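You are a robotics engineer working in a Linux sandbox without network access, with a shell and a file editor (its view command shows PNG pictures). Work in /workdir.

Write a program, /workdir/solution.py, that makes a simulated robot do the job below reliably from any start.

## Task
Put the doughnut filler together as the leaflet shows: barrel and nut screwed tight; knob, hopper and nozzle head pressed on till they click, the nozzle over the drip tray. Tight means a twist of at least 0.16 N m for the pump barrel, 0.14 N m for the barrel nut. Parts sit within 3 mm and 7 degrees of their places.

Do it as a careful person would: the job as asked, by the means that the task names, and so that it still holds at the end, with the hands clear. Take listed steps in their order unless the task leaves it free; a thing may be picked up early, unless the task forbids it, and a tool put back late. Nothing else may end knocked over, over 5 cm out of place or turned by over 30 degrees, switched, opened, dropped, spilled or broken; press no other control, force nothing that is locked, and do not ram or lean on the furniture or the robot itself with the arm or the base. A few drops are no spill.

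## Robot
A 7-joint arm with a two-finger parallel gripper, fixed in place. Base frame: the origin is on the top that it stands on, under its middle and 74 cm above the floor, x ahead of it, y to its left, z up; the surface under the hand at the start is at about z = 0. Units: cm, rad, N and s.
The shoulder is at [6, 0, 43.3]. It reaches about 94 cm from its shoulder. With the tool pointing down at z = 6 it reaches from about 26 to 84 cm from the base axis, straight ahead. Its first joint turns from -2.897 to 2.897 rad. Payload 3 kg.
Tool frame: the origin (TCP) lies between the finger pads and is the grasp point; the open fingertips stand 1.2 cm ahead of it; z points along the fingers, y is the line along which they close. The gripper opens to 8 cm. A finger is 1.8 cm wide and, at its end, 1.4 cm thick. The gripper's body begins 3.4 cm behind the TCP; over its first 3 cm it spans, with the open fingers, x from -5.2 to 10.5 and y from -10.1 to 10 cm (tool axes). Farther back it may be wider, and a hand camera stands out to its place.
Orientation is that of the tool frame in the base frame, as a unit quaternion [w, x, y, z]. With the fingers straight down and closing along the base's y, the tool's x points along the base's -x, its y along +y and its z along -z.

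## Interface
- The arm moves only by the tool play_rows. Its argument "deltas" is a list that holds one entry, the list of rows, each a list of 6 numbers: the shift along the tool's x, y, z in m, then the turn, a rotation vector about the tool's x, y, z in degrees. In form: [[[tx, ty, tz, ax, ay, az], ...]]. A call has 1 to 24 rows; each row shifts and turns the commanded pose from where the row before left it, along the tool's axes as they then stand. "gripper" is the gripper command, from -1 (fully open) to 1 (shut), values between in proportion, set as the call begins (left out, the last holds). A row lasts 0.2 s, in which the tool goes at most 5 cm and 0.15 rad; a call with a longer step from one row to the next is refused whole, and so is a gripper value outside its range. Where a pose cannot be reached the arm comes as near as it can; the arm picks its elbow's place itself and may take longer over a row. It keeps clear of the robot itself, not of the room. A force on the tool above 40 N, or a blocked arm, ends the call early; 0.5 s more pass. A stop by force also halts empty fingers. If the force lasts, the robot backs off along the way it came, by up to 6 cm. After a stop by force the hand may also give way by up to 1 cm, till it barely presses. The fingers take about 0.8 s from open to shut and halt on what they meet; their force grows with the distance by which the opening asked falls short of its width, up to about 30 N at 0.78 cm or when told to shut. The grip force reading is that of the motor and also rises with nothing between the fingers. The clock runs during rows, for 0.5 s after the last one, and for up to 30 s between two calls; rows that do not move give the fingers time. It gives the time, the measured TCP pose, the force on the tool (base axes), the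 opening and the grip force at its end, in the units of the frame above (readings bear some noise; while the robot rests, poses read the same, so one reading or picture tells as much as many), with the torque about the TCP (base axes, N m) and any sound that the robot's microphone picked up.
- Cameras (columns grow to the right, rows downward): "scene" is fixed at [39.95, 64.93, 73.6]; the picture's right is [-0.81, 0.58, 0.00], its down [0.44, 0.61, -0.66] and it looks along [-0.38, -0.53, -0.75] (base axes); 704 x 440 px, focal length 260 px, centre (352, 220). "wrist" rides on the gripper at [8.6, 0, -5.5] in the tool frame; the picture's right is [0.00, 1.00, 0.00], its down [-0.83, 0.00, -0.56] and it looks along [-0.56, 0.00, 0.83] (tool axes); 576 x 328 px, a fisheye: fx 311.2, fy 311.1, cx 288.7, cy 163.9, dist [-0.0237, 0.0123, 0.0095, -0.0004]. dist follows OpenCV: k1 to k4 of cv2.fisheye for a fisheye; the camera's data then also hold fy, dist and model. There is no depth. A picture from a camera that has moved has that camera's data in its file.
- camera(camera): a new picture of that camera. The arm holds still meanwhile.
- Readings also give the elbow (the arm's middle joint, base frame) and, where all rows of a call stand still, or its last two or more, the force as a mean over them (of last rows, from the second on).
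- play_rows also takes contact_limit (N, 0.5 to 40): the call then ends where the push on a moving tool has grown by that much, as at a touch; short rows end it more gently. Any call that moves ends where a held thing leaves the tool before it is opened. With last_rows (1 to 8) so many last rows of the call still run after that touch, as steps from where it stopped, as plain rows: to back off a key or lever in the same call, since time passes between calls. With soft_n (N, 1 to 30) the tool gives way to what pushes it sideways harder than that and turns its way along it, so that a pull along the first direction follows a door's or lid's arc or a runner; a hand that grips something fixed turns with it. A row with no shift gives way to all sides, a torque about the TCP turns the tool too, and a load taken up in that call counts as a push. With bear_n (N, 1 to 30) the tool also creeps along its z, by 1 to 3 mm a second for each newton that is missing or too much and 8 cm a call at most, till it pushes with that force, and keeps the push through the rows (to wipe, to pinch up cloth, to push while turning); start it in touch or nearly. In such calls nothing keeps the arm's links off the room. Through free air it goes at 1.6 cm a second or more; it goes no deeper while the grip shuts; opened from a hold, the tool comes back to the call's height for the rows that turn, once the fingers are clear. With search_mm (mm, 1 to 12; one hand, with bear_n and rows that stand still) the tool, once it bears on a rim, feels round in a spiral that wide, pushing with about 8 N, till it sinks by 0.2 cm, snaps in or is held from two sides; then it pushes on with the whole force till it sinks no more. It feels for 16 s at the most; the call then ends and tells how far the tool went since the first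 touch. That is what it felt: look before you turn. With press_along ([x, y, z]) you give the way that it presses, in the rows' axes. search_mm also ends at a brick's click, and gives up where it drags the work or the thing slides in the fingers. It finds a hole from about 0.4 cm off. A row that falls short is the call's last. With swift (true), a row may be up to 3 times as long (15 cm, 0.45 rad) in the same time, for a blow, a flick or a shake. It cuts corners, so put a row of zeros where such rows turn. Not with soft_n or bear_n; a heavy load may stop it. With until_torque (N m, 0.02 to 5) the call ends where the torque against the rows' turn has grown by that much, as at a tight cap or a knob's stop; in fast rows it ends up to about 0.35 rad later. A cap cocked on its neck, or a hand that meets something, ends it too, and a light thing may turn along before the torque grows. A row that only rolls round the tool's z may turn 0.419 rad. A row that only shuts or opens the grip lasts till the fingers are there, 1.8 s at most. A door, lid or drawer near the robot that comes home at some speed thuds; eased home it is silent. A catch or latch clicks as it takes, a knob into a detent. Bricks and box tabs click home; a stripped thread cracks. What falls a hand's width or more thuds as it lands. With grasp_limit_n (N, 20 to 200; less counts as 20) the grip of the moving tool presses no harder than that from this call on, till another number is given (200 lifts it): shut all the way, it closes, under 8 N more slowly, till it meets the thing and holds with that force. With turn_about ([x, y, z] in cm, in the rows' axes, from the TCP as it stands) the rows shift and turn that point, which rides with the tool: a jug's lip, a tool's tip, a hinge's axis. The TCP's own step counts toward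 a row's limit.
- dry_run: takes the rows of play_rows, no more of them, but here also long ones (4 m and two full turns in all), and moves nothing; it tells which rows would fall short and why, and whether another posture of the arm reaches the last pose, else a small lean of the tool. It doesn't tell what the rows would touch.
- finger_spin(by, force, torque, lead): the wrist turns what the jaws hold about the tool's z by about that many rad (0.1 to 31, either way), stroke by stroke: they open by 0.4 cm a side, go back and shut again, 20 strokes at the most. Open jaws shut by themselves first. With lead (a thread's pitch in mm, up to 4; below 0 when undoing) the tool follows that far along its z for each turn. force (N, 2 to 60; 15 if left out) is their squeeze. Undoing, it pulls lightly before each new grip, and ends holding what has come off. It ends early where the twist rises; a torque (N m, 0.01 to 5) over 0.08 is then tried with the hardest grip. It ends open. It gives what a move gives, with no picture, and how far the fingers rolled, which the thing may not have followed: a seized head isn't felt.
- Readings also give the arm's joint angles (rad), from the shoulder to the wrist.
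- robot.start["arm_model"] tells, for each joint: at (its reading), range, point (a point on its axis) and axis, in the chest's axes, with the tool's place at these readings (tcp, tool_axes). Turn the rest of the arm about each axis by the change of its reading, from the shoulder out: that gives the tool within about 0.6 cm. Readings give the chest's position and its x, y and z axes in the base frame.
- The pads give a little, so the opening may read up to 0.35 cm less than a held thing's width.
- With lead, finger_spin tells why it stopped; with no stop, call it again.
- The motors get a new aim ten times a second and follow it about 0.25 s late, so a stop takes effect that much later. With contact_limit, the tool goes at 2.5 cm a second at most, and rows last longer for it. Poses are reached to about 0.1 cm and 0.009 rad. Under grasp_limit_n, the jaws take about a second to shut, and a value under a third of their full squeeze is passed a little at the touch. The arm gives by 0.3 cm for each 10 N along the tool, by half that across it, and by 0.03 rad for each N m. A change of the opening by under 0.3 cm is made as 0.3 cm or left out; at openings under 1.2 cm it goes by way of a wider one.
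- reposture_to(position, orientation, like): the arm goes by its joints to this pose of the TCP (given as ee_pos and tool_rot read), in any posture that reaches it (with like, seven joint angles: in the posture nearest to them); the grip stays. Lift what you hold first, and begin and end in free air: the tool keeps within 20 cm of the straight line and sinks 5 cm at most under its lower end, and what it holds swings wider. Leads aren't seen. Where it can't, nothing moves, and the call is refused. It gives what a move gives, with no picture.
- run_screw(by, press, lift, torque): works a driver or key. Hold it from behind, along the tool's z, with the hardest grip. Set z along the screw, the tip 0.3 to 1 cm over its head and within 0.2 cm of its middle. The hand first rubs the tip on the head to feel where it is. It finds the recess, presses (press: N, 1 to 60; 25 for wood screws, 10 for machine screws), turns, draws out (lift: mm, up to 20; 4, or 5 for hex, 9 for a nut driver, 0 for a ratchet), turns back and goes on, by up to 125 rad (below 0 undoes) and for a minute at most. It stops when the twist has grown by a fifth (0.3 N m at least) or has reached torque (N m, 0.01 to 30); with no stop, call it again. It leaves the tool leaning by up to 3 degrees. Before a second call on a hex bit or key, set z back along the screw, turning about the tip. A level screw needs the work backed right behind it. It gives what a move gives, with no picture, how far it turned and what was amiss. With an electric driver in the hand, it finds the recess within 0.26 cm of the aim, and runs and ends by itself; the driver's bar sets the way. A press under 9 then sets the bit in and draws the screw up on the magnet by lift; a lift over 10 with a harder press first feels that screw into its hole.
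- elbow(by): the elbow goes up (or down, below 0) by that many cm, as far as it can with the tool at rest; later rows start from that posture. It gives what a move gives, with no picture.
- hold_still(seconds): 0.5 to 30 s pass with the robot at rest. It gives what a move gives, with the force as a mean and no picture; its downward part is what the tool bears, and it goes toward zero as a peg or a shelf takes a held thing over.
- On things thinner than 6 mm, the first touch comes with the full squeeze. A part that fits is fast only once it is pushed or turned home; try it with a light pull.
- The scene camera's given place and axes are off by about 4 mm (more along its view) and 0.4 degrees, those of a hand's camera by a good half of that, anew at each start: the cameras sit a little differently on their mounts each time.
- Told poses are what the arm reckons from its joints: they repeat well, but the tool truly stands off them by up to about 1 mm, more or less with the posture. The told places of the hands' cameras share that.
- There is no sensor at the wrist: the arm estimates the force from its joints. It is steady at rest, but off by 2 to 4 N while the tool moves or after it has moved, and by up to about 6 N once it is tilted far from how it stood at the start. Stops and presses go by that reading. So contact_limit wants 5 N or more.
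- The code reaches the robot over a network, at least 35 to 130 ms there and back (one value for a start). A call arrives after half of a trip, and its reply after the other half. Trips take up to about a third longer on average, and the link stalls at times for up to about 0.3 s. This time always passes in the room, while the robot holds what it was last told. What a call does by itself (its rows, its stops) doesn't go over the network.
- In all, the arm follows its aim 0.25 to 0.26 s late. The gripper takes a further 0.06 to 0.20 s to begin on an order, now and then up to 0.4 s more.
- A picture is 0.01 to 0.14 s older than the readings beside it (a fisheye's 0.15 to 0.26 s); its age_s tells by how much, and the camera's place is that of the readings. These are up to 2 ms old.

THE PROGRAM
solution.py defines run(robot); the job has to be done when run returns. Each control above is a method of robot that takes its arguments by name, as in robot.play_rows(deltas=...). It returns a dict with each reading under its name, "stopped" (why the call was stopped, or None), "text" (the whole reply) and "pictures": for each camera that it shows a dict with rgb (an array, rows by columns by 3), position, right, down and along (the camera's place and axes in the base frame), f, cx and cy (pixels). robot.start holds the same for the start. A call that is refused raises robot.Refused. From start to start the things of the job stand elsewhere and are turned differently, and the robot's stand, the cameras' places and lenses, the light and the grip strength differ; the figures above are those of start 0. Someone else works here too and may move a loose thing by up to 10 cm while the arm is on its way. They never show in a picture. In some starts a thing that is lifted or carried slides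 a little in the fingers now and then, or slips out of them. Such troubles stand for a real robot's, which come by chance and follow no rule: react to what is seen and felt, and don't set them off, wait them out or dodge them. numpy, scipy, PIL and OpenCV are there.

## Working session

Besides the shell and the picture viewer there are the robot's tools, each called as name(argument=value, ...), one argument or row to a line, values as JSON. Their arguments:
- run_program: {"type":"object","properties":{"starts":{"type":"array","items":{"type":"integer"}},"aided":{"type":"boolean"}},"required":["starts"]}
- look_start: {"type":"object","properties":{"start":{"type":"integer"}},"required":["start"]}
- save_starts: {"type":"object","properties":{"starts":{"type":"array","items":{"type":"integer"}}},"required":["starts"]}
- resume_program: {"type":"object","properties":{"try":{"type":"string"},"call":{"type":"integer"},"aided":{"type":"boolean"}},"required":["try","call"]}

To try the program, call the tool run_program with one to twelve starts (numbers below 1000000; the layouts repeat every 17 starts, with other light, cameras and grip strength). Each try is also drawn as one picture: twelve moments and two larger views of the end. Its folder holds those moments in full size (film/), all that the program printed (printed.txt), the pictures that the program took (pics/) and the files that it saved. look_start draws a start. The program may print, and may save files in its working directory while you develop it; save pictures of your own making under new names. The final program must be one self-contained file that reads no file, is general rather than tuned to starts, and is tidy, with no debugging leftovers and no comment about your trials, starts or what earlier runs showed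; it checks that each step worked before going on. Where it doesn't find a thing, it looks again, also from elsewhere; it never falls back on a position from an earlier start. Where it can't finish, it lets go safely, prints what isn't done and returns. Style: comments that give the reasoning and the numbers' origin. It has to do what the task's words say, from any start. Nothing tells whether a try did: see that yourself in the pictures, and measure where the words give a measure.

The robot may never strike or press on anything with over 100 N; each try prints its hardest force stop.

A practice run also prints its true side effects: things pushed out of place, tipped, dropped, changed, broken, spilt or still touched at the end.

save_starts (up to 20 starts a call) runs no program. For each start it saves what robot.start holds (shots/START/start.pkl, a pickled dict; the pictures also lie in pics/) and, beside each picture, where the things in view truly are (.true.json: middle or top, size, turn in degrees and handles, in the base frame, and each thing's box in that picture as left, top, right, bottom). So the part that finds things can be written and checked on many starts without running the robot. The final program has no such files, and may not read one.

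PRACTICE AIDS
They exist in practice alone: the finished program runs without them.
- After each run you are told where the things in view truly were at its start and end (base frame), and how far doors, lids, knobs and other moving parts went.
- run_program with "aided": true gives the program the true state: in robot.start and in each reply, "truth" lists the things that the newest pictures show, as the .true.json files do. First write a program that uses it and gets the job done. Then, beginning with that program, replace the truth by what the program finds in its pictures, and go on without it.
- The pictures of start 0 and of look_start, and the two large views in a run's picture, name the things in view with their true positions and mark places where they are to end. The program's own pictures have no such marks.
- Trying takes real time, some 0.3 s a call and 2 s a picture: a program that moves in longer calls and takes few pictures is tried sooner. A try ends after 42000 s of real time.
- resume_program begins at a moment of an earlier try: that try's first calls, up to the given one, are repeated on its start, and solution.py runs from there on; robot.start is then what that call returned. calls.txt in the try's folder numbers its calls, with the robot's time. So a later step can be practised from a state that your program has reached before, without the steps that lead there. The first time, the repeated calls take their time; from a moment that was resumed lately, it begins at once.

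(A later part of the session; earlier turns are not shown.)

View /workdir/a.png

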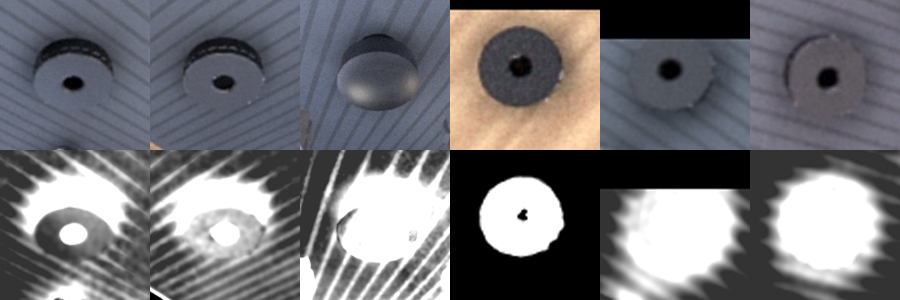

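```bash
cd /workdir && wc -l dev/src/*.py dev/*.py && cat dev/src/a_head.py dev/src/c_view.py dev/src/d_shapes.py
```

```text
    107 dev/src/a_head.py
     74 dev/src/b_kin.py
    133 dev/src/c_view.py
    198 dev/src/d_shapes.py
     80 dev/src/e_fit.py
    147 dev/src/f_find.py
    183 dev/src/g_room.py
    101 dev/src/h_arm.py
    122 dev/src/i_place.py
     80 dev/src/j_grip.py
     60 dev/cal.py
     17 dev/cam0.py
     26 dev/dbg.py
      6 dev/ed.py
     56 dev/exp_base.py
     16 dev/lib.py
     40 dev/mini.py
      5 dev/mk.py
      8 dev/mkexp.py
      5 dev/mont.py
      9 dev/show.py
     16 dev/tfind.py
      5 dev/world.py
     37 dev/x1.py
     13 dev/x2.py
     11 dev/x3.py
   1555 total
"""Assembles the doughnut filler in the order of its leaflet."""
import heapq
from collections import namedtuple
from itertools import product

import cv2
import numpy as np
from scipy.spatial import cKDTree
from scipy.spatial.transform import Rotation

EX, EY, EZ = np.eye(3)


class Trouble(Exception):
    """A step did not work; the text says what was seen or felt."""


# ---------------------------------------------------------------- geometry

def unit(v):
    v = np.asarray(v, float)
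    return v / (np.linalg.norm(v, axis=-1, keepdims=True) + 1e-12)


def turn(vector):
    return Rotation.from_rotvec(vector).as_matrix()


def turn_vector(matrix):
    return Rotation.from_matrix(matrix).as_rotvec()


def angle_between(a, b):
    return float(np.arctan2(np.linalg.norm(np.cross(a, b)), np.dot(a, b)))


def swing(a, b):
    """The shortest rotation that takes direction a to direction b."""
    return turn(unit(np.cross(a, b)) * angle_between(a, b))


def wrap(angle):
    return (angle + np.pi) % (2 * np.pi) - np.pi


def spaced(low, high, step):
    """Middles of equal cells, about step wide, between low and high."""
    count = max(1, int(round((high - low) / step)))
    return low + (np.arange(count) + 0.5) * (high - low) / count


def heading(angle):
    return np.stack([np.cos(angle), np.sin(angle), np.zeros_like(angle)], -1)


def bearing(v):
    return np.arctan2(v[..., 1], v[..., 0])


class Pose:
    """A rigid placement: position p (cm) and axes R (columns)."""

    def __init__(self, p=(0, 0, 0), R=np.eye(3)):
        self.p, self.R = np.array(p, float), np.array(R, float)

    def __matmul__(self, other):
        return Pose(self.p + self.R @ other.p, self.R @ other.R)

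    @property
    def inverse(self):
        return Pose(-self.p @ self.R, self.R.T)

    @property
    def axis(self):
        return self.R[:, 2]

    @property
    def tilt(self):
        return angle_between(self.axis, EZ)

    def place(self, points):
        return np.asarray(points, float) @ self.R.T + self.p

    def local(self, points):
        return (points - self.p) @ self.R

    def shifted(self, shift):
        return Pose(self.p + shift, self.R)

    def turned(self, rotation, about):
        return Pose(about + rotation @ (self.p - about), rotation @ self.R)

    def toward(self, other, share):
        return Pose(self.p + share * (other.p - self.p),
                    self.R @ turn(share * turn_vector(self.R.T @ other.R)))

    def gap(self, other):
        """Distance and angle to another pose."""
        return (np.linalg.norm(other.p - self.p),
                np.linalg.norm(turn_vector(self.R.T @ other.R)))


def hand_axes(yaw, pitch=0.0):
    """Fingers down, camera looking along yaw; pitch > 0 lowers the camera's side."""
    return turn(EZ * yaw) @ np.diag([-1.0, 1, -1]) @ turn(-EY * pitch)


# ---------------------------------------------------------------- pictures

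def finger_boxes(width):
    """Both fingers at this opening, as (low, high) corners in the tool frame.

    The tip's size is the data sheet's; the crank behind it was measured in the scene camera.
    """
    one = np.array([[[-0.9, 0.0, -0.7], [0.9, 1.4, 1.2]],
                    [[-1.0, 0.8, -1.5], [1.0, 2.0, -0.7]],
                    [[-1.05, 0.8, -3.7], [1.05, 2.65, -1.5]]]) + EY * width / 2
    return np.concatenate([one, np.sort(one * [1, -1, 1], axis=1)])


# Palm, flange with its handle and plug, the box on the palm's back, camera stalk, camera.
HAND_BOXES = np.array([[[-2.0, -10.2, -10.5], [2.0, 10.2, -3.4]],
                       [[-2.6, -10.2, -15.5], [2.6, 9.5, -10.5]],
                       [[-5.2, -1.9, -7.4], [-2.0, 1.9, -3.7]],
                       [[2.0, -0.6, -10.0], [7.2, 0.6, -6.5]],
                       [[7.0, -1.4, -8.2], [11.2, 1.4, -4.6]]])
CORNERS = np.indices((2, 2, 2)).reshape(3, -1).T


def box_corners(boxes):
    return boxes[:, None, 0] + CORNERS * (boxes[:, 1] - boxes[:, 0])[:, None]


def sample(image, uv):
    """Bilinear values of a picture at pixel places of any shape; 0 outside."""
    count = uv.size // 2
    grid = np.zeros((count // 256 + 1, 256, 2), np.float32)     # remap wants a 2-D grid
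    grid.reshape(-1, 2)[:count] = uv.reshape(-1, 2)
    values = cv2.remap(image, grid, None, cv2.INTER_LINEAR)
    return values.reshape(-1, *image.shape[2:])[:count].reshape(uv.shape[:-1] + image.shape[2:])


def blur(image, sigma):
    return cv2.GaussianBlur(np.asarray(image, np.float32), (0, 0), sigma)


def ramp(value, zero, one):
    return np.clip((value - zero) / (one - zero), 0, 1)


def colour_classes(rgb):
    """How far each pixel is wood, pale, dark, black, blue or red (0 to 1).

    The table's wood is the reference, which cancels exposure and colour cast. Against it, in
    log units, white, steel and black are 0.35 to 0.43 bluer, the mats 0.5 bluer and 0.7 darker,
    the seal rings 1.4 bluer and the dose ring 0.7 redder.
    """
    red, green, blue = np.log(blur(rgb, 0.8) + 4).transpose(2, 0, 1)
    tone = np.stack([green, red - green, blue - red])
    brown = (green > 3.8) & (tone[1] > 0.03) & (tone[1] < 0.5) & (green - blue > 0.07)
    wood = np.median(tone[:, brown][:, ::7], 1) if brown.mean() > 0.01 else np.array([5.0, 0.16, -0.34])
    light, redder, bluer = tone - wood.astype(np.float32)[:, None, None]
    grey = ramp(bluer, 0.1, 0.22) * ramp(bluer, 0.95, 0.7)
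    dark = grey * ramp(light, -0.22, -0.42)
    mat = np.median(light[dark > 0.9][::7]) if (dark > 0.9).mean() > 0.05 else -0.65
    unlike_mat = ramp(mat - blur(light, 1.5), 0.05, 0.3) + ramp(blur(bluer, 1.5), 0.47, 0.39)
    return {"wood": ramp(np.abs(bluer), 0.2, 0.1) * ramp(np.abs(redder), 0.15, 0.08) * ramp(light, -1.0, -0.7),
            "pale": grey - dark, "dark": dark, "black": dark * np.minimum(1, 0.2 + unlike_mat),
            "blue": ramp(bluer, 0.75, 1.05), "red": ramp(redder, 0.2, 0.4)}


class View:
    """One picture with its camera; tool and width are given for the hand's camera."""

    def __init__(self, picture, tool=None, width=8.0):
        self.rgb = np.asarray(picture["rgb"])
        axes = np.array([picture["right"], picture["down"], picture["along"]]).T
        self.camera = Pose(picture["position"], turn(turn_vector(axes)))
        self.focal = np.array([picture["f"], picture.get("fy", picture["f"])])
        self.centre = np.array([picture["cx"], picture["cy"]])
        self.fisheye = picture.get("dist")
        self.tool = tool
        self.open = np.zeros(self.rgb.shape[:2], np.float32)     # 1 where the room is seen
        self.open[2:-2, 2:-2] = 1
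        if tool is not None:
            for corners in box_corners(finger_boxes(width) + [[-0.12] * 3, [0.12] * 3]):
                outline = cv2.convexHull(self.project(tool.place(corners)).round().astype(np.int32))
                cv2.fillConvexPoly(self.open, outline, 0)
        # Edges are sought in brightness and in hue; wood grain has hardly any in hue.
        mix = np.array([[1 / 3, 1 / 3, 1 / 3], [0.7, 0, -0.7], [0.35, -0.7, 0.35]], np.float32)
        channels = blur(self.rgb, 0.6) @ mix.T
        gx, gy = (cv2.Sobel(channels, -1, *order, scale=1 / 8) for order in ((1, 0), (0, 1)))
        self.tensor = np.dstack([(gx * gx).sum(2), (gx * gy).sum(2), (gy * gy).sum(2)]) * self.open[..., None]
        self.level = blur(channels[..., 0], 4) + 25
        self.colours = colour_classes(self.rgb)

    def pixels(self, local):
        """Pixel places of points given in the camera's frame."""
        if self.fisheye is None:
            return local[..., :2] / np.maximum(local[..., 2:], 1e-3) * self.focal + self.centre
        off_axis = np.hypot(local[..., 0], local[..., 1]) + 1e-9
        theta = np.minimum(np.arctan2(off_axis, local[..., 2]), 1.5)
        bent = theta * np.polyval([*self.fisheye[::-1], 1], theta ** 2)
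        return local[..., :2] * (bent / off_axis)[..., None] * self.focal + self.centre

    def project(self, points):
        return self.pixels(self.camera.local(points))

    def sees(self, points):
        return sample(self.open, self.project(points)) > 0.99

    def scale(self, point):
        """Pixels per cm at this point."""
        return self.focal[0] / np.linalg.norm(point - self.camera.p)

    def edge_energy(self, uv, normals, offsets):
        """Squared contrast per pixel of edges that cross the normals, at offsets along them."""
        t = sample(self.tensor, uv[:, None] + normals[:, None] * offsets[:, None])
        nx, ny = normals[:, :1], normals[:, 1:]
        across = (t[..., 0] - t[..., 2]) * (nx * nx - ny * ny) + 4 * t[..., 1] * nx * ny
        across = np.maximum(across, 0) ** 2 / (t[..., 0] + t[..., 2] + 1e-6)
        return across / np.maximum(sample(self.level, uv), 25)[:, None] ** 2

    def region(self, polygons, convex=True):
        """The pixels that these 3-D polygons cover."""
        mask = np.zeros(self.open.shape, np.uint8)
        for polygon in polygons:
            uv = np.clip(self.project(polygon), -5000, 5000).round().astype(np.int32)
            cv2.fillPoly(mask, [cv2.convexHull(uv) if convex else uv], 1)
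        return mask

    def silhouette(self, shape, pose):
        return self.region([pose.place(face) for face in shape.faces], convex=shape.reach < 10)


def grown(mask, pixels):
    size = 2 * int(round(pixels)) + 1
    return cv2.dilate(mask.astype(np.uint8), cv2.getStructuringElement(cv2.MORPH_ELLIPSE, (size, size)))


# ------------------------------------------------------------------ shapes

def divided(polygon, count=12):
    """A closed polygon with each side cut into count pieces."""
    return np.linspace(polygon, np.roll(polygon, -1, 0), count, endpoint=False, axis=1).reshape(-1, 3)


class Lathe:
    """A stack of hollow cones: rows of (z0, z1, r0, r1, bore, material)."""

    def __init__(self, rows, pose=Pose(), bevel=0.01):
        self.rows, self.pose, self.rims = rows, pose, []
        none = (0, 0, 0, 0, np.inf, None)
        for below, above in zip([none] + rows, rows + [none]):
            z = above[0] if above[5] else below[1]
            # A broken edge shows at the middle of its bevel.
            if below[3] != above[2]:
                self.rims.append((z + bevel * np.sign(above[2] - below[3]), max(below[3], above[2]) - bevel))
                self.rims.append((z, min(below[3], above[2])))
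            elif below[4] == above[4] or below[5] != above[5]:
                self.rims.append((z, above[2]))
            if below[4] != above[4] and min(below[4], above[4]) > 0 and (below[5], above[5]) != ("clear",) * 2:
                self.rims.append((z + bevel * np.sign(below[4] - above[4]), min(below[4], above[4]) + bevel))

    def edges(self, eye, step):
        """Points and tangents of the rims and of the side lines as seen from eye."""
        points, tangents = [], []
        for z0, z1, r0, r1, _, _ in self.rows:
            slope = (r1 - r0) / (z1 - z0)
            grazing = (r0 + slope * (eye[2] - z0)) / (np.hypot(*eye[:2]) + 1e-9)
            if abs(grazing) < 1:
                z = spaced(0, z1 - z0, step / max(0.2, np.hypot(*unit(eye - EZ * z0)[:2])))[:, None]
                for out in heading(bearing(eye) + np.arccos(grazing) * np.array([-1, 1])):
                    points.append(out * (r0 + slope * z) + EZ * (z0 + z))
                    tangents.append(np.tile(unit(out * slope + EZ), (len(z), 1)))
        for z, r in self.rims:
            if r > 0:
                around = spaced(0, 2 * np.pi, step / r)
                points.append(heading(around) * r + EZ * z)
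                tangents.append(heading(around + np.pi / 2))
        return np.vstack(points), np.vstack(tangents)

    def faces(self):
        """Point sets whose convex outlines add up to the silhouette."""
        circle = heading(spaced(0, 2 * np.pi, 0.25))
        return [np.vstack([circle * r0 + EZ * z0, circle * r1 + EZ * z1]) for z0, z1, r0, r1, _, _ in self.rows]

    def blocks(self, points):
        """Which points lie inside opaque matter."""
        r, z = np.hypot(points[..., 0], points[..., 1]), points[..., 2]
        inside = np.zeros(r.shape, bool)
        for z0, z1, r0, r1, bore, material in self.rows:
            if material not in ("clear", "wire"):
                outer = r0 + (z - z0) * (r1 - r0) / (z1 - z0)
                inside |= (z > z0) & (z < z1) & (r < outer - 0.02) & (r > bore + 0.02)
        return inside

    def surface(self, step):
        """Points on the outside, with their materials."""
        patches = []
        for i, (z0, z1, r0, r1, bore, material) in enumerate(self.rows):
            below = self.rows[i - 1][3] if i else bore
            above = self.rows[i + 1][2] if i + 1 < len(self.rows) else bore
            side = np.linspace(0, 1, 2 + int(np.hypot(z1 - z0, r1 - r0) / step))
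            rings = [(z0 + t * (z1 - z0), r0 + t * (r1 - r0)) for t in side]
            rings += [(z, r) for z, inner, outer in ((z0, below, r0), (z1, above, r1))
                      if outer > inner + 0.25 for r in spaced(inner, outer, step)]
            patches += [(heading(spaced(0, 2 * np.pi, step / r)) * r + EZ * z, material)
                        for z, r in rings]
        return patches


class Block:
    """A box between two corners."""

    def __init__(self, low, high, material, pose=Pose()):
        self.ends, self.material, self.pose = np.array([low, high], float), material, pose

    def edges(self, eye, step):
        points, tangents = [], []
        for k, along in enumerate(np.eye(3)):
            run = spaced(0, self.ends[1, k] - self.ends[0, k], 3 * step)[:, None] * along
            for corner in box_corners(self.ends[None])[0][CORNERS[:, k] == 0]:
                points.append(corner + run)
                tangents.append(np.tile(along, (len(run), 1)))
        return np.vstack(points), np.vstack(tangents)

    def faces(self):
        """The six faces' borders, finely divided since the fisheye bends them."""
        corners = box_corners(self.ends[None])[0]
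        return [divided(corners[CORNERS[:, k] == side][[0, 1, 3, 2]]) for k in range(3) for side in (0, 1)]

    def blocks(self, points):
        return ((points > self.ends[0]) & (points < self.ends[1])).all(-1)

    def surface(self, step):
        lines = [np.linspace(a, b, 2 + int((b - a) / step)) for a, b in self.ends.T]
        points = np.stack(np.meshgrid(*lines), -1).reshape(-1, 3)
        return [(points[~self.blocks(points)], self.material)]


class Shape:
    """A thing's form. Parts have their origin under their axis, z up as assembled."""

    def __init__(self, name, colour, *pieces, step=0.5, lies=(), symmetric=False):
        """lies: the turns (degrees) from upright in which it also rests; symmetric: ends alike."""
        self.name, self.colour, self.pieces, self.symmetric = name, colour, pieces, symmetric
        self.round = len(pieces) == 1 and isinstance(pieces[0], Lathe)
        self.rests = [turn(np.radians(vector)) for vector in [(0, 0, 0), *lies]]
        self.faces = [piece.pose.place(face) for piece in pieces for face in piece.faces()]
        patches = [(piece.pose.place(points), material)
                   for piece in pieces for points, material in piece.surface(step)]
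        self.cloud = np.vstack([points for points, _ in patches])
        self.materials = np.concatenate([[material] * len(points) for points, material in patches])
        self.tree = cKDTree(self.cloud)
        self.height = self.cloud[:, 2].max()
        self.middle = EZ * self.height / 2
        self.reach = np.linalg.norm(self.cloud - self.middle, axis=1).max()

    def resting(self, R, spot):
        """The pose, turned by R, that has the middle over spot and the lowest point at its height."""
        return Pose(spot - (R @ self.middle) * [1, 1, 0] - EZ * (self.cloud @ R[2]).min(), R)

    def in_sight(self, points, eye):
        """Which of these points of the shape its own matter leaves visible from eye."""
        way = np.geomspace(0.18, 2 * self.reach, 22)[:, None]
        rays = points[:, None] + unit(eye - points)[:, None] * way
        return ~np.any([piece.blocks(piece.pose.local(rays)).any(1) for piece in self.pieces], 0)

    def edges(self, eye, step):
        points, tangents = [], []
        for piece in self.pieces:
            p, t = piece.edges(piece.pose.local(eye), step)
            points.append(piece.pose.place(p))
            tangents.append(t @ piece.pose.R.T)
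        points, tangents = np.vstack(points), np.vstack(tangents)
        seen = self.in_sight(points, eye)
        return points[seen], tangents[seen]


# All sizes (cm) were measured in close pictures of the hand's camera.
VALVE = Shape("valve", "pale",
              Lathe([(0, 1.65, 0.82, 0.82, 0, "white"), (1.65, 3.6, 0.6, 0.6, 0, "white")]),
              step=0.3, lies=[(0, 91, 0), (0, 180, 0)])
SEAL = Shape("seal ring", "blue", Lathe([(0, 0.9, 2.3, 2.3, 1.55, "blue")]), step=0.4, symmetric=True)
BARREL = Shape("pump barrel", "pale",
               Lathe([(0, 1.6, 1.98, 1.98, 1.5, "steel"), (1.6, 7.25, 1.8, 1.8, 1.52, "milky"),
                      (7.25, 8.5, 1.85, 1.85, 1.52, "steel")]),
               lies=[(0, 91, 0), (0, 180, 0)])
SPRING = Shape("spring", "pale", Lathe([(0, 5.1, 1.18, 1.18, 0, "wire")], bevel=0.08),
               step=0.4, lies=[(0, 90, 0)], symmetric=True)
PISTON = Shape("piston", "pale",
               Lathe([(0, 1.95, 1.42, 1.42, 0, "white"), (1.95, 8.0, 0.57, 0.57, 0, "steel"),
                      (8.0, 9.0, 0.38, 0.38, 0, "steel")]),
               step=0.4, lies=[(0, 98, 0)])
NUT = Shape("barrel nut", "black",
            Lathe([(0, 1.0, 2.48, 2.48, 1.9, "black"), (1.0, 1.6, 2.48, 2.48, 0.63, "black")]),
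            lies=[(0, 90, 0), (0, 180, 0)])
DOSE = Shape("dose ring", "red", Lathe([(0, 1.2, 1.3, 1.3, 0.63, "red")]),
             step=0.3, lies=[(0, 90, 0)], symmetric=True)
KNOB = Shape("pump knob", "black",
             Lathe([(0, 1.45, 1.13, 1.13, 0.4, "black"), (1.45, 2.4, 1.9, 1.9, 0, "black"),
                    (2.4, 2.9, 1.9, 1.3, 0, "black")]),
             step=0.4, lies=[(0, 64, 0), (0, 180, 0)])
HOPPER = Shape("hopper", "pale",
               Lathe([(0, 1.4, 2.1, 2.1, 1.55, "steel"), (1.4, 2.9, 2.1, 2.1, 0.92, "steel"),
                      (2.9, 8.3, 2.1, 5.03, 1.9, "clear"), (8.3, 11.0, 5.03, 5.03, 4.78, "clear")]),
               lies=[(0, 70, 0), (0, 180, 0)])
NOZZLE = Shape("nozzle head", "pale",
               Lathe([(0, 2.9, 2.13, 2.13, 1.55, "steel"), (2.9, 4.1, 2.13, 2.13, 0, "steel"),
                      (4.1, 4.6, 2.13, 1.62, 0, "steel")]),
               Lathe([(2.0, 7.85, 0.36, 0.26, 0, "steel")], Pose([0, 0, 3.6], turn(EX * np.pi / 2))),
               lies=[(30, 0, 0), (0, 90, 0), (0, -90, 0), (0, 180, 0)])
LID = Shape("hopper lid", "pale",
            Lathe([(0, 0.8, 4.65, 4.65, 0, "white"), (0.8, 1.1, 5.2, 5.2, 0, "white"),
                   (1.1, 3.3, 1.0, 1.0, 0, "white")]))

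DECK = 5.2      # the top of the base's block
INLET, PUMP, OUTLET = (np.array([x, 3.5, DECK]) for x in (-8.6, 2.0, 10.0))
BASE = Shape("filler base", "pale",
             Block([-13.47, -7.97, 0.8], [13.47, 7.97, 1.18], "steel"),
             Block([-12.44, 0.07, 1.18], [12.44, 6.93, DECK], "steel"),
             Block([6.7, -7.45, 1.18], [13.3, -0.8, 2.15], "black"),
             Lathe([(0, 2.2, 1.5, 1.5, 0.87, "steel")], Pose(INLET)),
             Lathe([(0, 1.35, 1.3, 1.3, 0.46, "steel")], Pose(PUMP)),
             Lathe([(0, 2.2, 1.5, 1.5, 0.87, "steel")], Pose(OUTLET)), step=0.8)
LEAFLET = Shape("leaflet", "pale",
                Block([-21, 0, 0], [21, 0.3, 30.2], "white", Pose([0, -9.65, 0.2], turn(-EX * 0.52))),
                Block([-21, -9.4, 0], [21, 9.65, 0.2], "white"), step=1.2)
MAT = Shape("drying mat", "dark", Block([-12.5, -13.5, 0], [12.5, 13.5, 0.5], "rubber"), step=1.2)
# The robot's own stand in the base frame: pedestal, plate, and the camera pole on its corner.
STAND = Shape("stand", "black",
              Lathe([(0, 7.5, 12.5, 12.5, 0, "steel"), (7.5, 20, 10, 10, 0, "white")]),
              Block([-21, -13.5, 7.3], [14.2, 21.5, 10], "black"),
              Lathe([(10, 12, 4.5, 4.5, 0, "black"), (12, 75, 2.6, 2.6, 0, "black")], Pose([-17.5, 17, 0])),
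              step=1.5)
```

```bash
cd /workdir && cat dev/src/e_fit.py dev/src/f_find.py
```

```text
# ------------------------------------------------- fitting shapes to edges

Outline = namedtuple("Outline", "points uv normals pull")
# spread: how far (cm, rad) the guess may plausibly be off along and about the axes.
Sighting = namedtuple("Sighting", "shape guess views spread axes", defaults=[np.eye(3)])


def outline(shape, pose, view):
    """The shape's visible edges in a view; pull is the pixels across the edge per cm of shift."""
    step = np.clip(3 / view.scale(pose.place(shape.middle)), shape.reach / 60, 0.5)
    points, tangents = shape.edges(pose.local(view.camera.p), step)
    points, tangents = pose.place(points), tangents @ pose.R.T
    uv = view.project(points)
    slope = (view.project(points[:, None] + 0.01 * np.eye(3)) - uv[:, None]) / 0.01
    normals = unit(np.einsum("nk,nkj->nj", tangents, slope))[:, ::-1] * [1, -1]
    keep = sample(view.open, uv[:, None] + normals[:, None] * [[-2], [2]]).min(1) > 0.99
    return Outline(points[keep], uv[keep], normals[keep], np.einsum("nkj,nj->nk", slope, normals)[keep])


def fit_together(sightings, reach, mount_spread):
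    """Moves shapes onto the edges in their views; gives their poses and the camera mount's error.

    Each model edge is drawn toward the picture's edges under a bell that narrows from reach
    (cm) to a pixel, so that near edges win over strong ones.
    """
    poses, mount = [s.guess for s in sightings], Pose()
    prior = np.diag(1 / np.square(np.concatenate([s.spread for s in sightings] + [mount_spread])))
    told = {view: view.camera for s in sightings for view in s.views}
    total = np.zeros(len(prior))
    for width in (reach, reach / 2, reach / 5, 0):
        lines = []
        for k, (s, pose) in enumerate(zip(sightings, poses)):
            middle, unknowns = pose.place(s.shape.middle), np.r_[6 * k:6 * k + 6, -6:0]
            for view in s.views:
                edge = outline(s.shape, pose, view)
                sigma = max(1.0, width * view.scale(middle) / 1.5)
                offsets = np.arange(-3 * sigma - 2, 3 * sigma + 2.1, 0.5 if sigma < 3 else 1.0)
                energy = view.edge_energy(edge.uv, edge.normals, offsets)
                if sigma > 1.5:     # while the bell is wide, all clear edges count alike
                    energy = energy / (1 + energy / 0.06 ** 2)
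                pull = edge.pull @ view.camera.R
                J = np.hstack([edge.pull @ s.axes, np.cross(edge.points - middle, edge.pull) @ s.axes,
                               -pull, -np.cross(view.camera.local(edge.points), pull)])
                lines.append((unknowns, J, offsets, energy * (offsets[1] - offsets[0]), sigma))
        move = np.zeros(len(prior))
        for _ in range(7):
            A, b = prior.copy(), -prior @ total
            for unknowns, J, offsets, energy, sigma in lines:
                share = energy * np.exp(-0.5 * ((offsets - (J @ move[unknowns])[:, None]) / sigma) ** 2)
                mass = share.sum(1) + 1e-12
                # Contrast under 4 % a pixel may be grain; neighbours err alike, so count a third.
                weighted = J.T * (mass / (mass + 0.04 ** 2) / (3 * sigma ** 2))
                A[np.ix_(unknowns, unknowns)] += weighted @ J
                b[unknowns] += weighted @ (share @ offsets / mass)
            move = np.linalg.solve(A, b)
        total += move
        poses = [pose.turned(turn(s.axes @ m[3:]), pose.place(s.shape.middle)).shifted(s.axes @ m[:3])
                 for s, pose, m in zip(sightings, poses, move.reshape(-1, 6))]
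        mount = mount @ Pose(move[-6:-3], turn(move[-3:]))
        for view, camera in told.items():
            view.camera = camera @ mount
    for view, camera in told.items():
        view.camera = camera
    return poses, mount


def fit(shape, guess, views, spread, reach=0.5, axes=np.eye(3)):
    return fit_together([Sighting(shape, guess, views, spread, axes)], reach, [1e-6] * 6)[0][0]


def edge_match(shape, pose, views):
    """The share of the shape's edges that the views show where they should be."""
    found = [np.zeros(1)]
    for view in views:
        edge = outline(shape, pose, view)
        energy = view.edge_energy(edge.uv, edge.normals, np.array([-0.7, 0, 0.7])).max(1)
        found.append(ramp(np.sqrt(energy), 0.015, 0.06))
    return np.concatenate(found).mean()


# ---------------------------------------------------------- finding things

Found = namedtuple("Found", "score pose")
SLICE = 1.5     # height of a layer of the search grid


def grid(low, high, cell):
    """Points of the table's plane between two corners."""
    x, y = np.meshgrid(np.arange(low[0], high[0], cell), np.arange(low[1], high[1], cell), indexing="ij")
    return np.stack([x, y, 0.0 * x], -1)


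class Table:
    """The rectangle round the wood that the views show at z = 0."""

    def __init__(self, view):
        self.points = grid([-65, -110], [125, 110], 1.0)    # all that the arm reaches, and a little more
        self.wood = np.zeros(self.points.shape[:2], bool)
        self.add(view)

    def add(self, view):
        self.wood |= sample(view.colours["wood"] * view.open, view.project(self.points)) > 0.6
        wood = cv2.morphologyEx(self.wood.astype(np.uint8), cv2.MORPH_OPEN, np.ones((3, 3)))
        count, labels, stats, _ = cv2.connectedComponentsWithStats(grown(wood, 2))
        if count < 2:
            raise Trouble("no table is in sight")
        top = (labels == 1 + np.argmax(stats[1:, cv2.CC_STAT_AREA])) & (wood > 0)
        middle, size, degrees = cv2.minAreaRect(self.points[top][:, :2].astype(np.float32))
        self.pose, self.half = Pose([*middle, 0], turn(EZ * np.radians(degrees))), np.array(size) / 2
        self.border = divided(self.pose.place(np.array([[1, 1, 0], [1, -1, 0], [-1, -1, 0], [-1, 1, 0]])
                                              * [*(self.half - 1.5), 0]), 30)

    def room(self, points):
        """How far inside the table's edge the points are."""
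        return (self.half - np.abs(self.pose.local(points)[..., :2])).min(-1)


class Search:
    """Looks for shapes in what the views show of the table beside the things already known."""

    def __init__(self, views, table, known):
        self.views, self.table = views, table
        self.unclaimed = {v: v.open * v.region([table.border], convex=False) for v in views}
        for shape, pose in known:
            self.claim(shape, pose)

    def claim(self, shape, pose):
        for view in self.views:
            margin = min(8, 1 + 0.3 * view.scale(pose.place(shape.middle)))
            self.unclaimed[view] = self.unclaimed[view] * (1 - grown(view.silhouette(shape, pose), margin))

    def colour_at(self, colour, points):
        """How much of this colour the views agree on at the points: high inside a thing."""
        total = np.zeros(points.shape[:-1] + (2,))
        for view, mask in self.unclaimed.items():
            total += sample(np.dstack([view.colours[colour] * mask, mask]), view.project(points))
        return total[..., 0] / (total[..., 1] + 0.2)

    def guesses(self, shape, rests, near, radius):
        """Resting poses in which the shape is filled with its colour, with little of it around."""
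        cell = max(0.4, shape.reach / 11)
        pad = shape.reach + 5 * cell + 1
        plane = grid(near - radius - pad, near + radius + pad, cell)
        inside = (self.table.room(plane) > 1) & (np.linalg.norm((plane - near)[..., :2], axis=-1) < radius)
        tinted = np.zeros(inside.shape, bool)
        coarse = inside & (np.indices(inside.shape) % 2 == 0).all(0)
        tinted[coarse] = self.colour_at(shape.colour, plane[coarse] + EZ * min(4, shape.height * 0.6)) > 0.25
        spots = np.argwhere(inside & (grown(tinted, 4) > 0))
        if not len(spots):
            return []
        layers = (np.arange(2 * shape.reach // SLICE + 1) + 0.6) * SLICE
        layers = layers[layers < max(np.ptp(shape.cloud @ R[2]) for R in rests) + SLICE]
        volume, needed = np.zeros(inside.shape + layers.shape, np.float32), grown(tinted, pad / cell + 4) > 0
        volume[needed] = self.colour_at(shape.colour, plane[needed][:, None] + EZ * layers[:, None])
        poses = []
        for rest in rests:
            core, halo = self.stencil(shape, rest, cell)
            yaws = [0.0] if shape.round and abs(rest[2, 2]) > 0.99 else spaced(0, 2 * np.pi, 2 * cell / shape.reach)
            scores = []
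            for yaw in yaws:
                means = []
                for points in (core, halo):
                    cells = np.floor(points @ turn(EZ * yaw).T / [cell, cell, SLICE] + [0.5, 0.5, 0]).astype(int)
                    steps = np.array(volume.strides) // volume.itemsize
                    means.append(volume.ravel()[(spots @ steps[:2])[:, None] + cells @ steps].mean(1))
                scores.append(means[0] - means[1])
            scores, places = np.array(scores), plane[tuple(spots.T)]
            floor = max(0.06, 0.4 * scores.max())
            for _ in range(5 if len(yaws) == 1 else 8):
                i, j = np.unravel_index(scores.argmax(), scores.shape)
                if scores[i, j] < floor:
                    break
                poses.append(shape.resting(turn(EZ * yaws[i]) @ rest, places[j] + 0.25 * EZ * (shape.reach < 10)))
                scores[np.ix_(np.abs(wrap(yaws - np.float64(yaws[i]))) < 0.7,
                              np.linalg.norm(places - places[j], axis=1) < 4 * cell)] = 0
        return poses

    @staticmethod
    def stencil(shape, rest, cell):
        """Points in a resting shape, and points beside it."""
        chance = np.random.default_rng(0)
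        body = shape.resting(rest, np.zeros(3)).place(shape.cloud)
        coloured = (shape.materials != "black") | (shape.colour == "black")
        halo = chance.choice(body, 1500) + heading(chance.uniform(0, 2 * np.pi, 1500)) * (0.4 + 2 * cell)
        halo = halo[cKDTree(body[:, :2]).query(halo[:, :2])[0] > 2 * cell]
        halo = np.vstack([halo[:60], body[~coloured][::12]])
        return chance.choice(body[coloured], 80) * [0.85, 0.85, 0.95], halo

    def showing(self, shape, pose, most=5):
        """The nearest views that show most of the shape."""
        points = pose.place(shape.cloud[::7])
        share = {v: sample(v.open if shape.reach > 10 else m, v.project(points)).mean() for v, m in self.unclaimed.items()}
        ranked = sorted(self.views, key=lambda v: -share[v] * v.scale(pose.p))
        return [v for v in ranked[:most] if share[v] > 0.35]

    def score(self, shape, pose):
        """0 to 1: the edges are where they should be, the colour is right and ends at the outline."""
        views, inner, outer = self.showing(shape, pose), [], []
        coloured = (shape.materials != "black") | (shape.colour == "black")
        for view in views:
            colour, mask = view.colours[shape.colour], view.silhouette(shape, pose)
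            seen = shape.cloud[coloured & shape.in_sight(shape.cloud, pose.local(view.camera.p))]
            uv = view.project(pose.place(seen))
            inner.append(sample(colour * self.unclaimed[view], uv).sum() / (sample(self.unclaimed[view], uv).sum() + 1))
            band = (grown(mask, 2 + 0.5 * view.scale(pose.p)) - grown(mask, 1)) * self.unclaimed[view]
            outer.append((colour * band).sum() / (band.sum() + 1))
        if not views:
            return 0.0
        return edge_match(shape, pose, views) * np.sqrt(max(0, np.mean(inner) * (1 - np.mean(outer))))

    def refine(self, shape, guess, reach=0.8):
        """Fits a guess; parts may lean on a mat's edge, the big things lie flat."""
        lean, lift = (0.08, 0.3) if shape.reach < 10 else (0.003, 0.1)
        views = self.showing(shape, guess)
        pose = fit(shape, guess, views, [reach, reach, lift, lean, lean, 0.3], reach) if views else guess
        return Found(self.score(shape, pose), pose)

    def find(self, shape, near=None, radius=80.0, rests=None):
        """Fitted candidates within radius of a point (or anywhere on the table), the best first."""
        near = self.table.pose.p if near is None else near
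        guesses = self.guesses(shape, rests or shape.rests, near, radius)
        found = [self.refine(shape, guess, max(0.8, shape.reach / 7)) for guess in guesses]
        found.sort(key=lambda f: -f.score)
        return sorted([max(f, self.refine(shape, f.pose, 0.5), key=lambda f: f.score) for f in found[:3]] + found[3:],
                      key=lambda f: -f.score)
```

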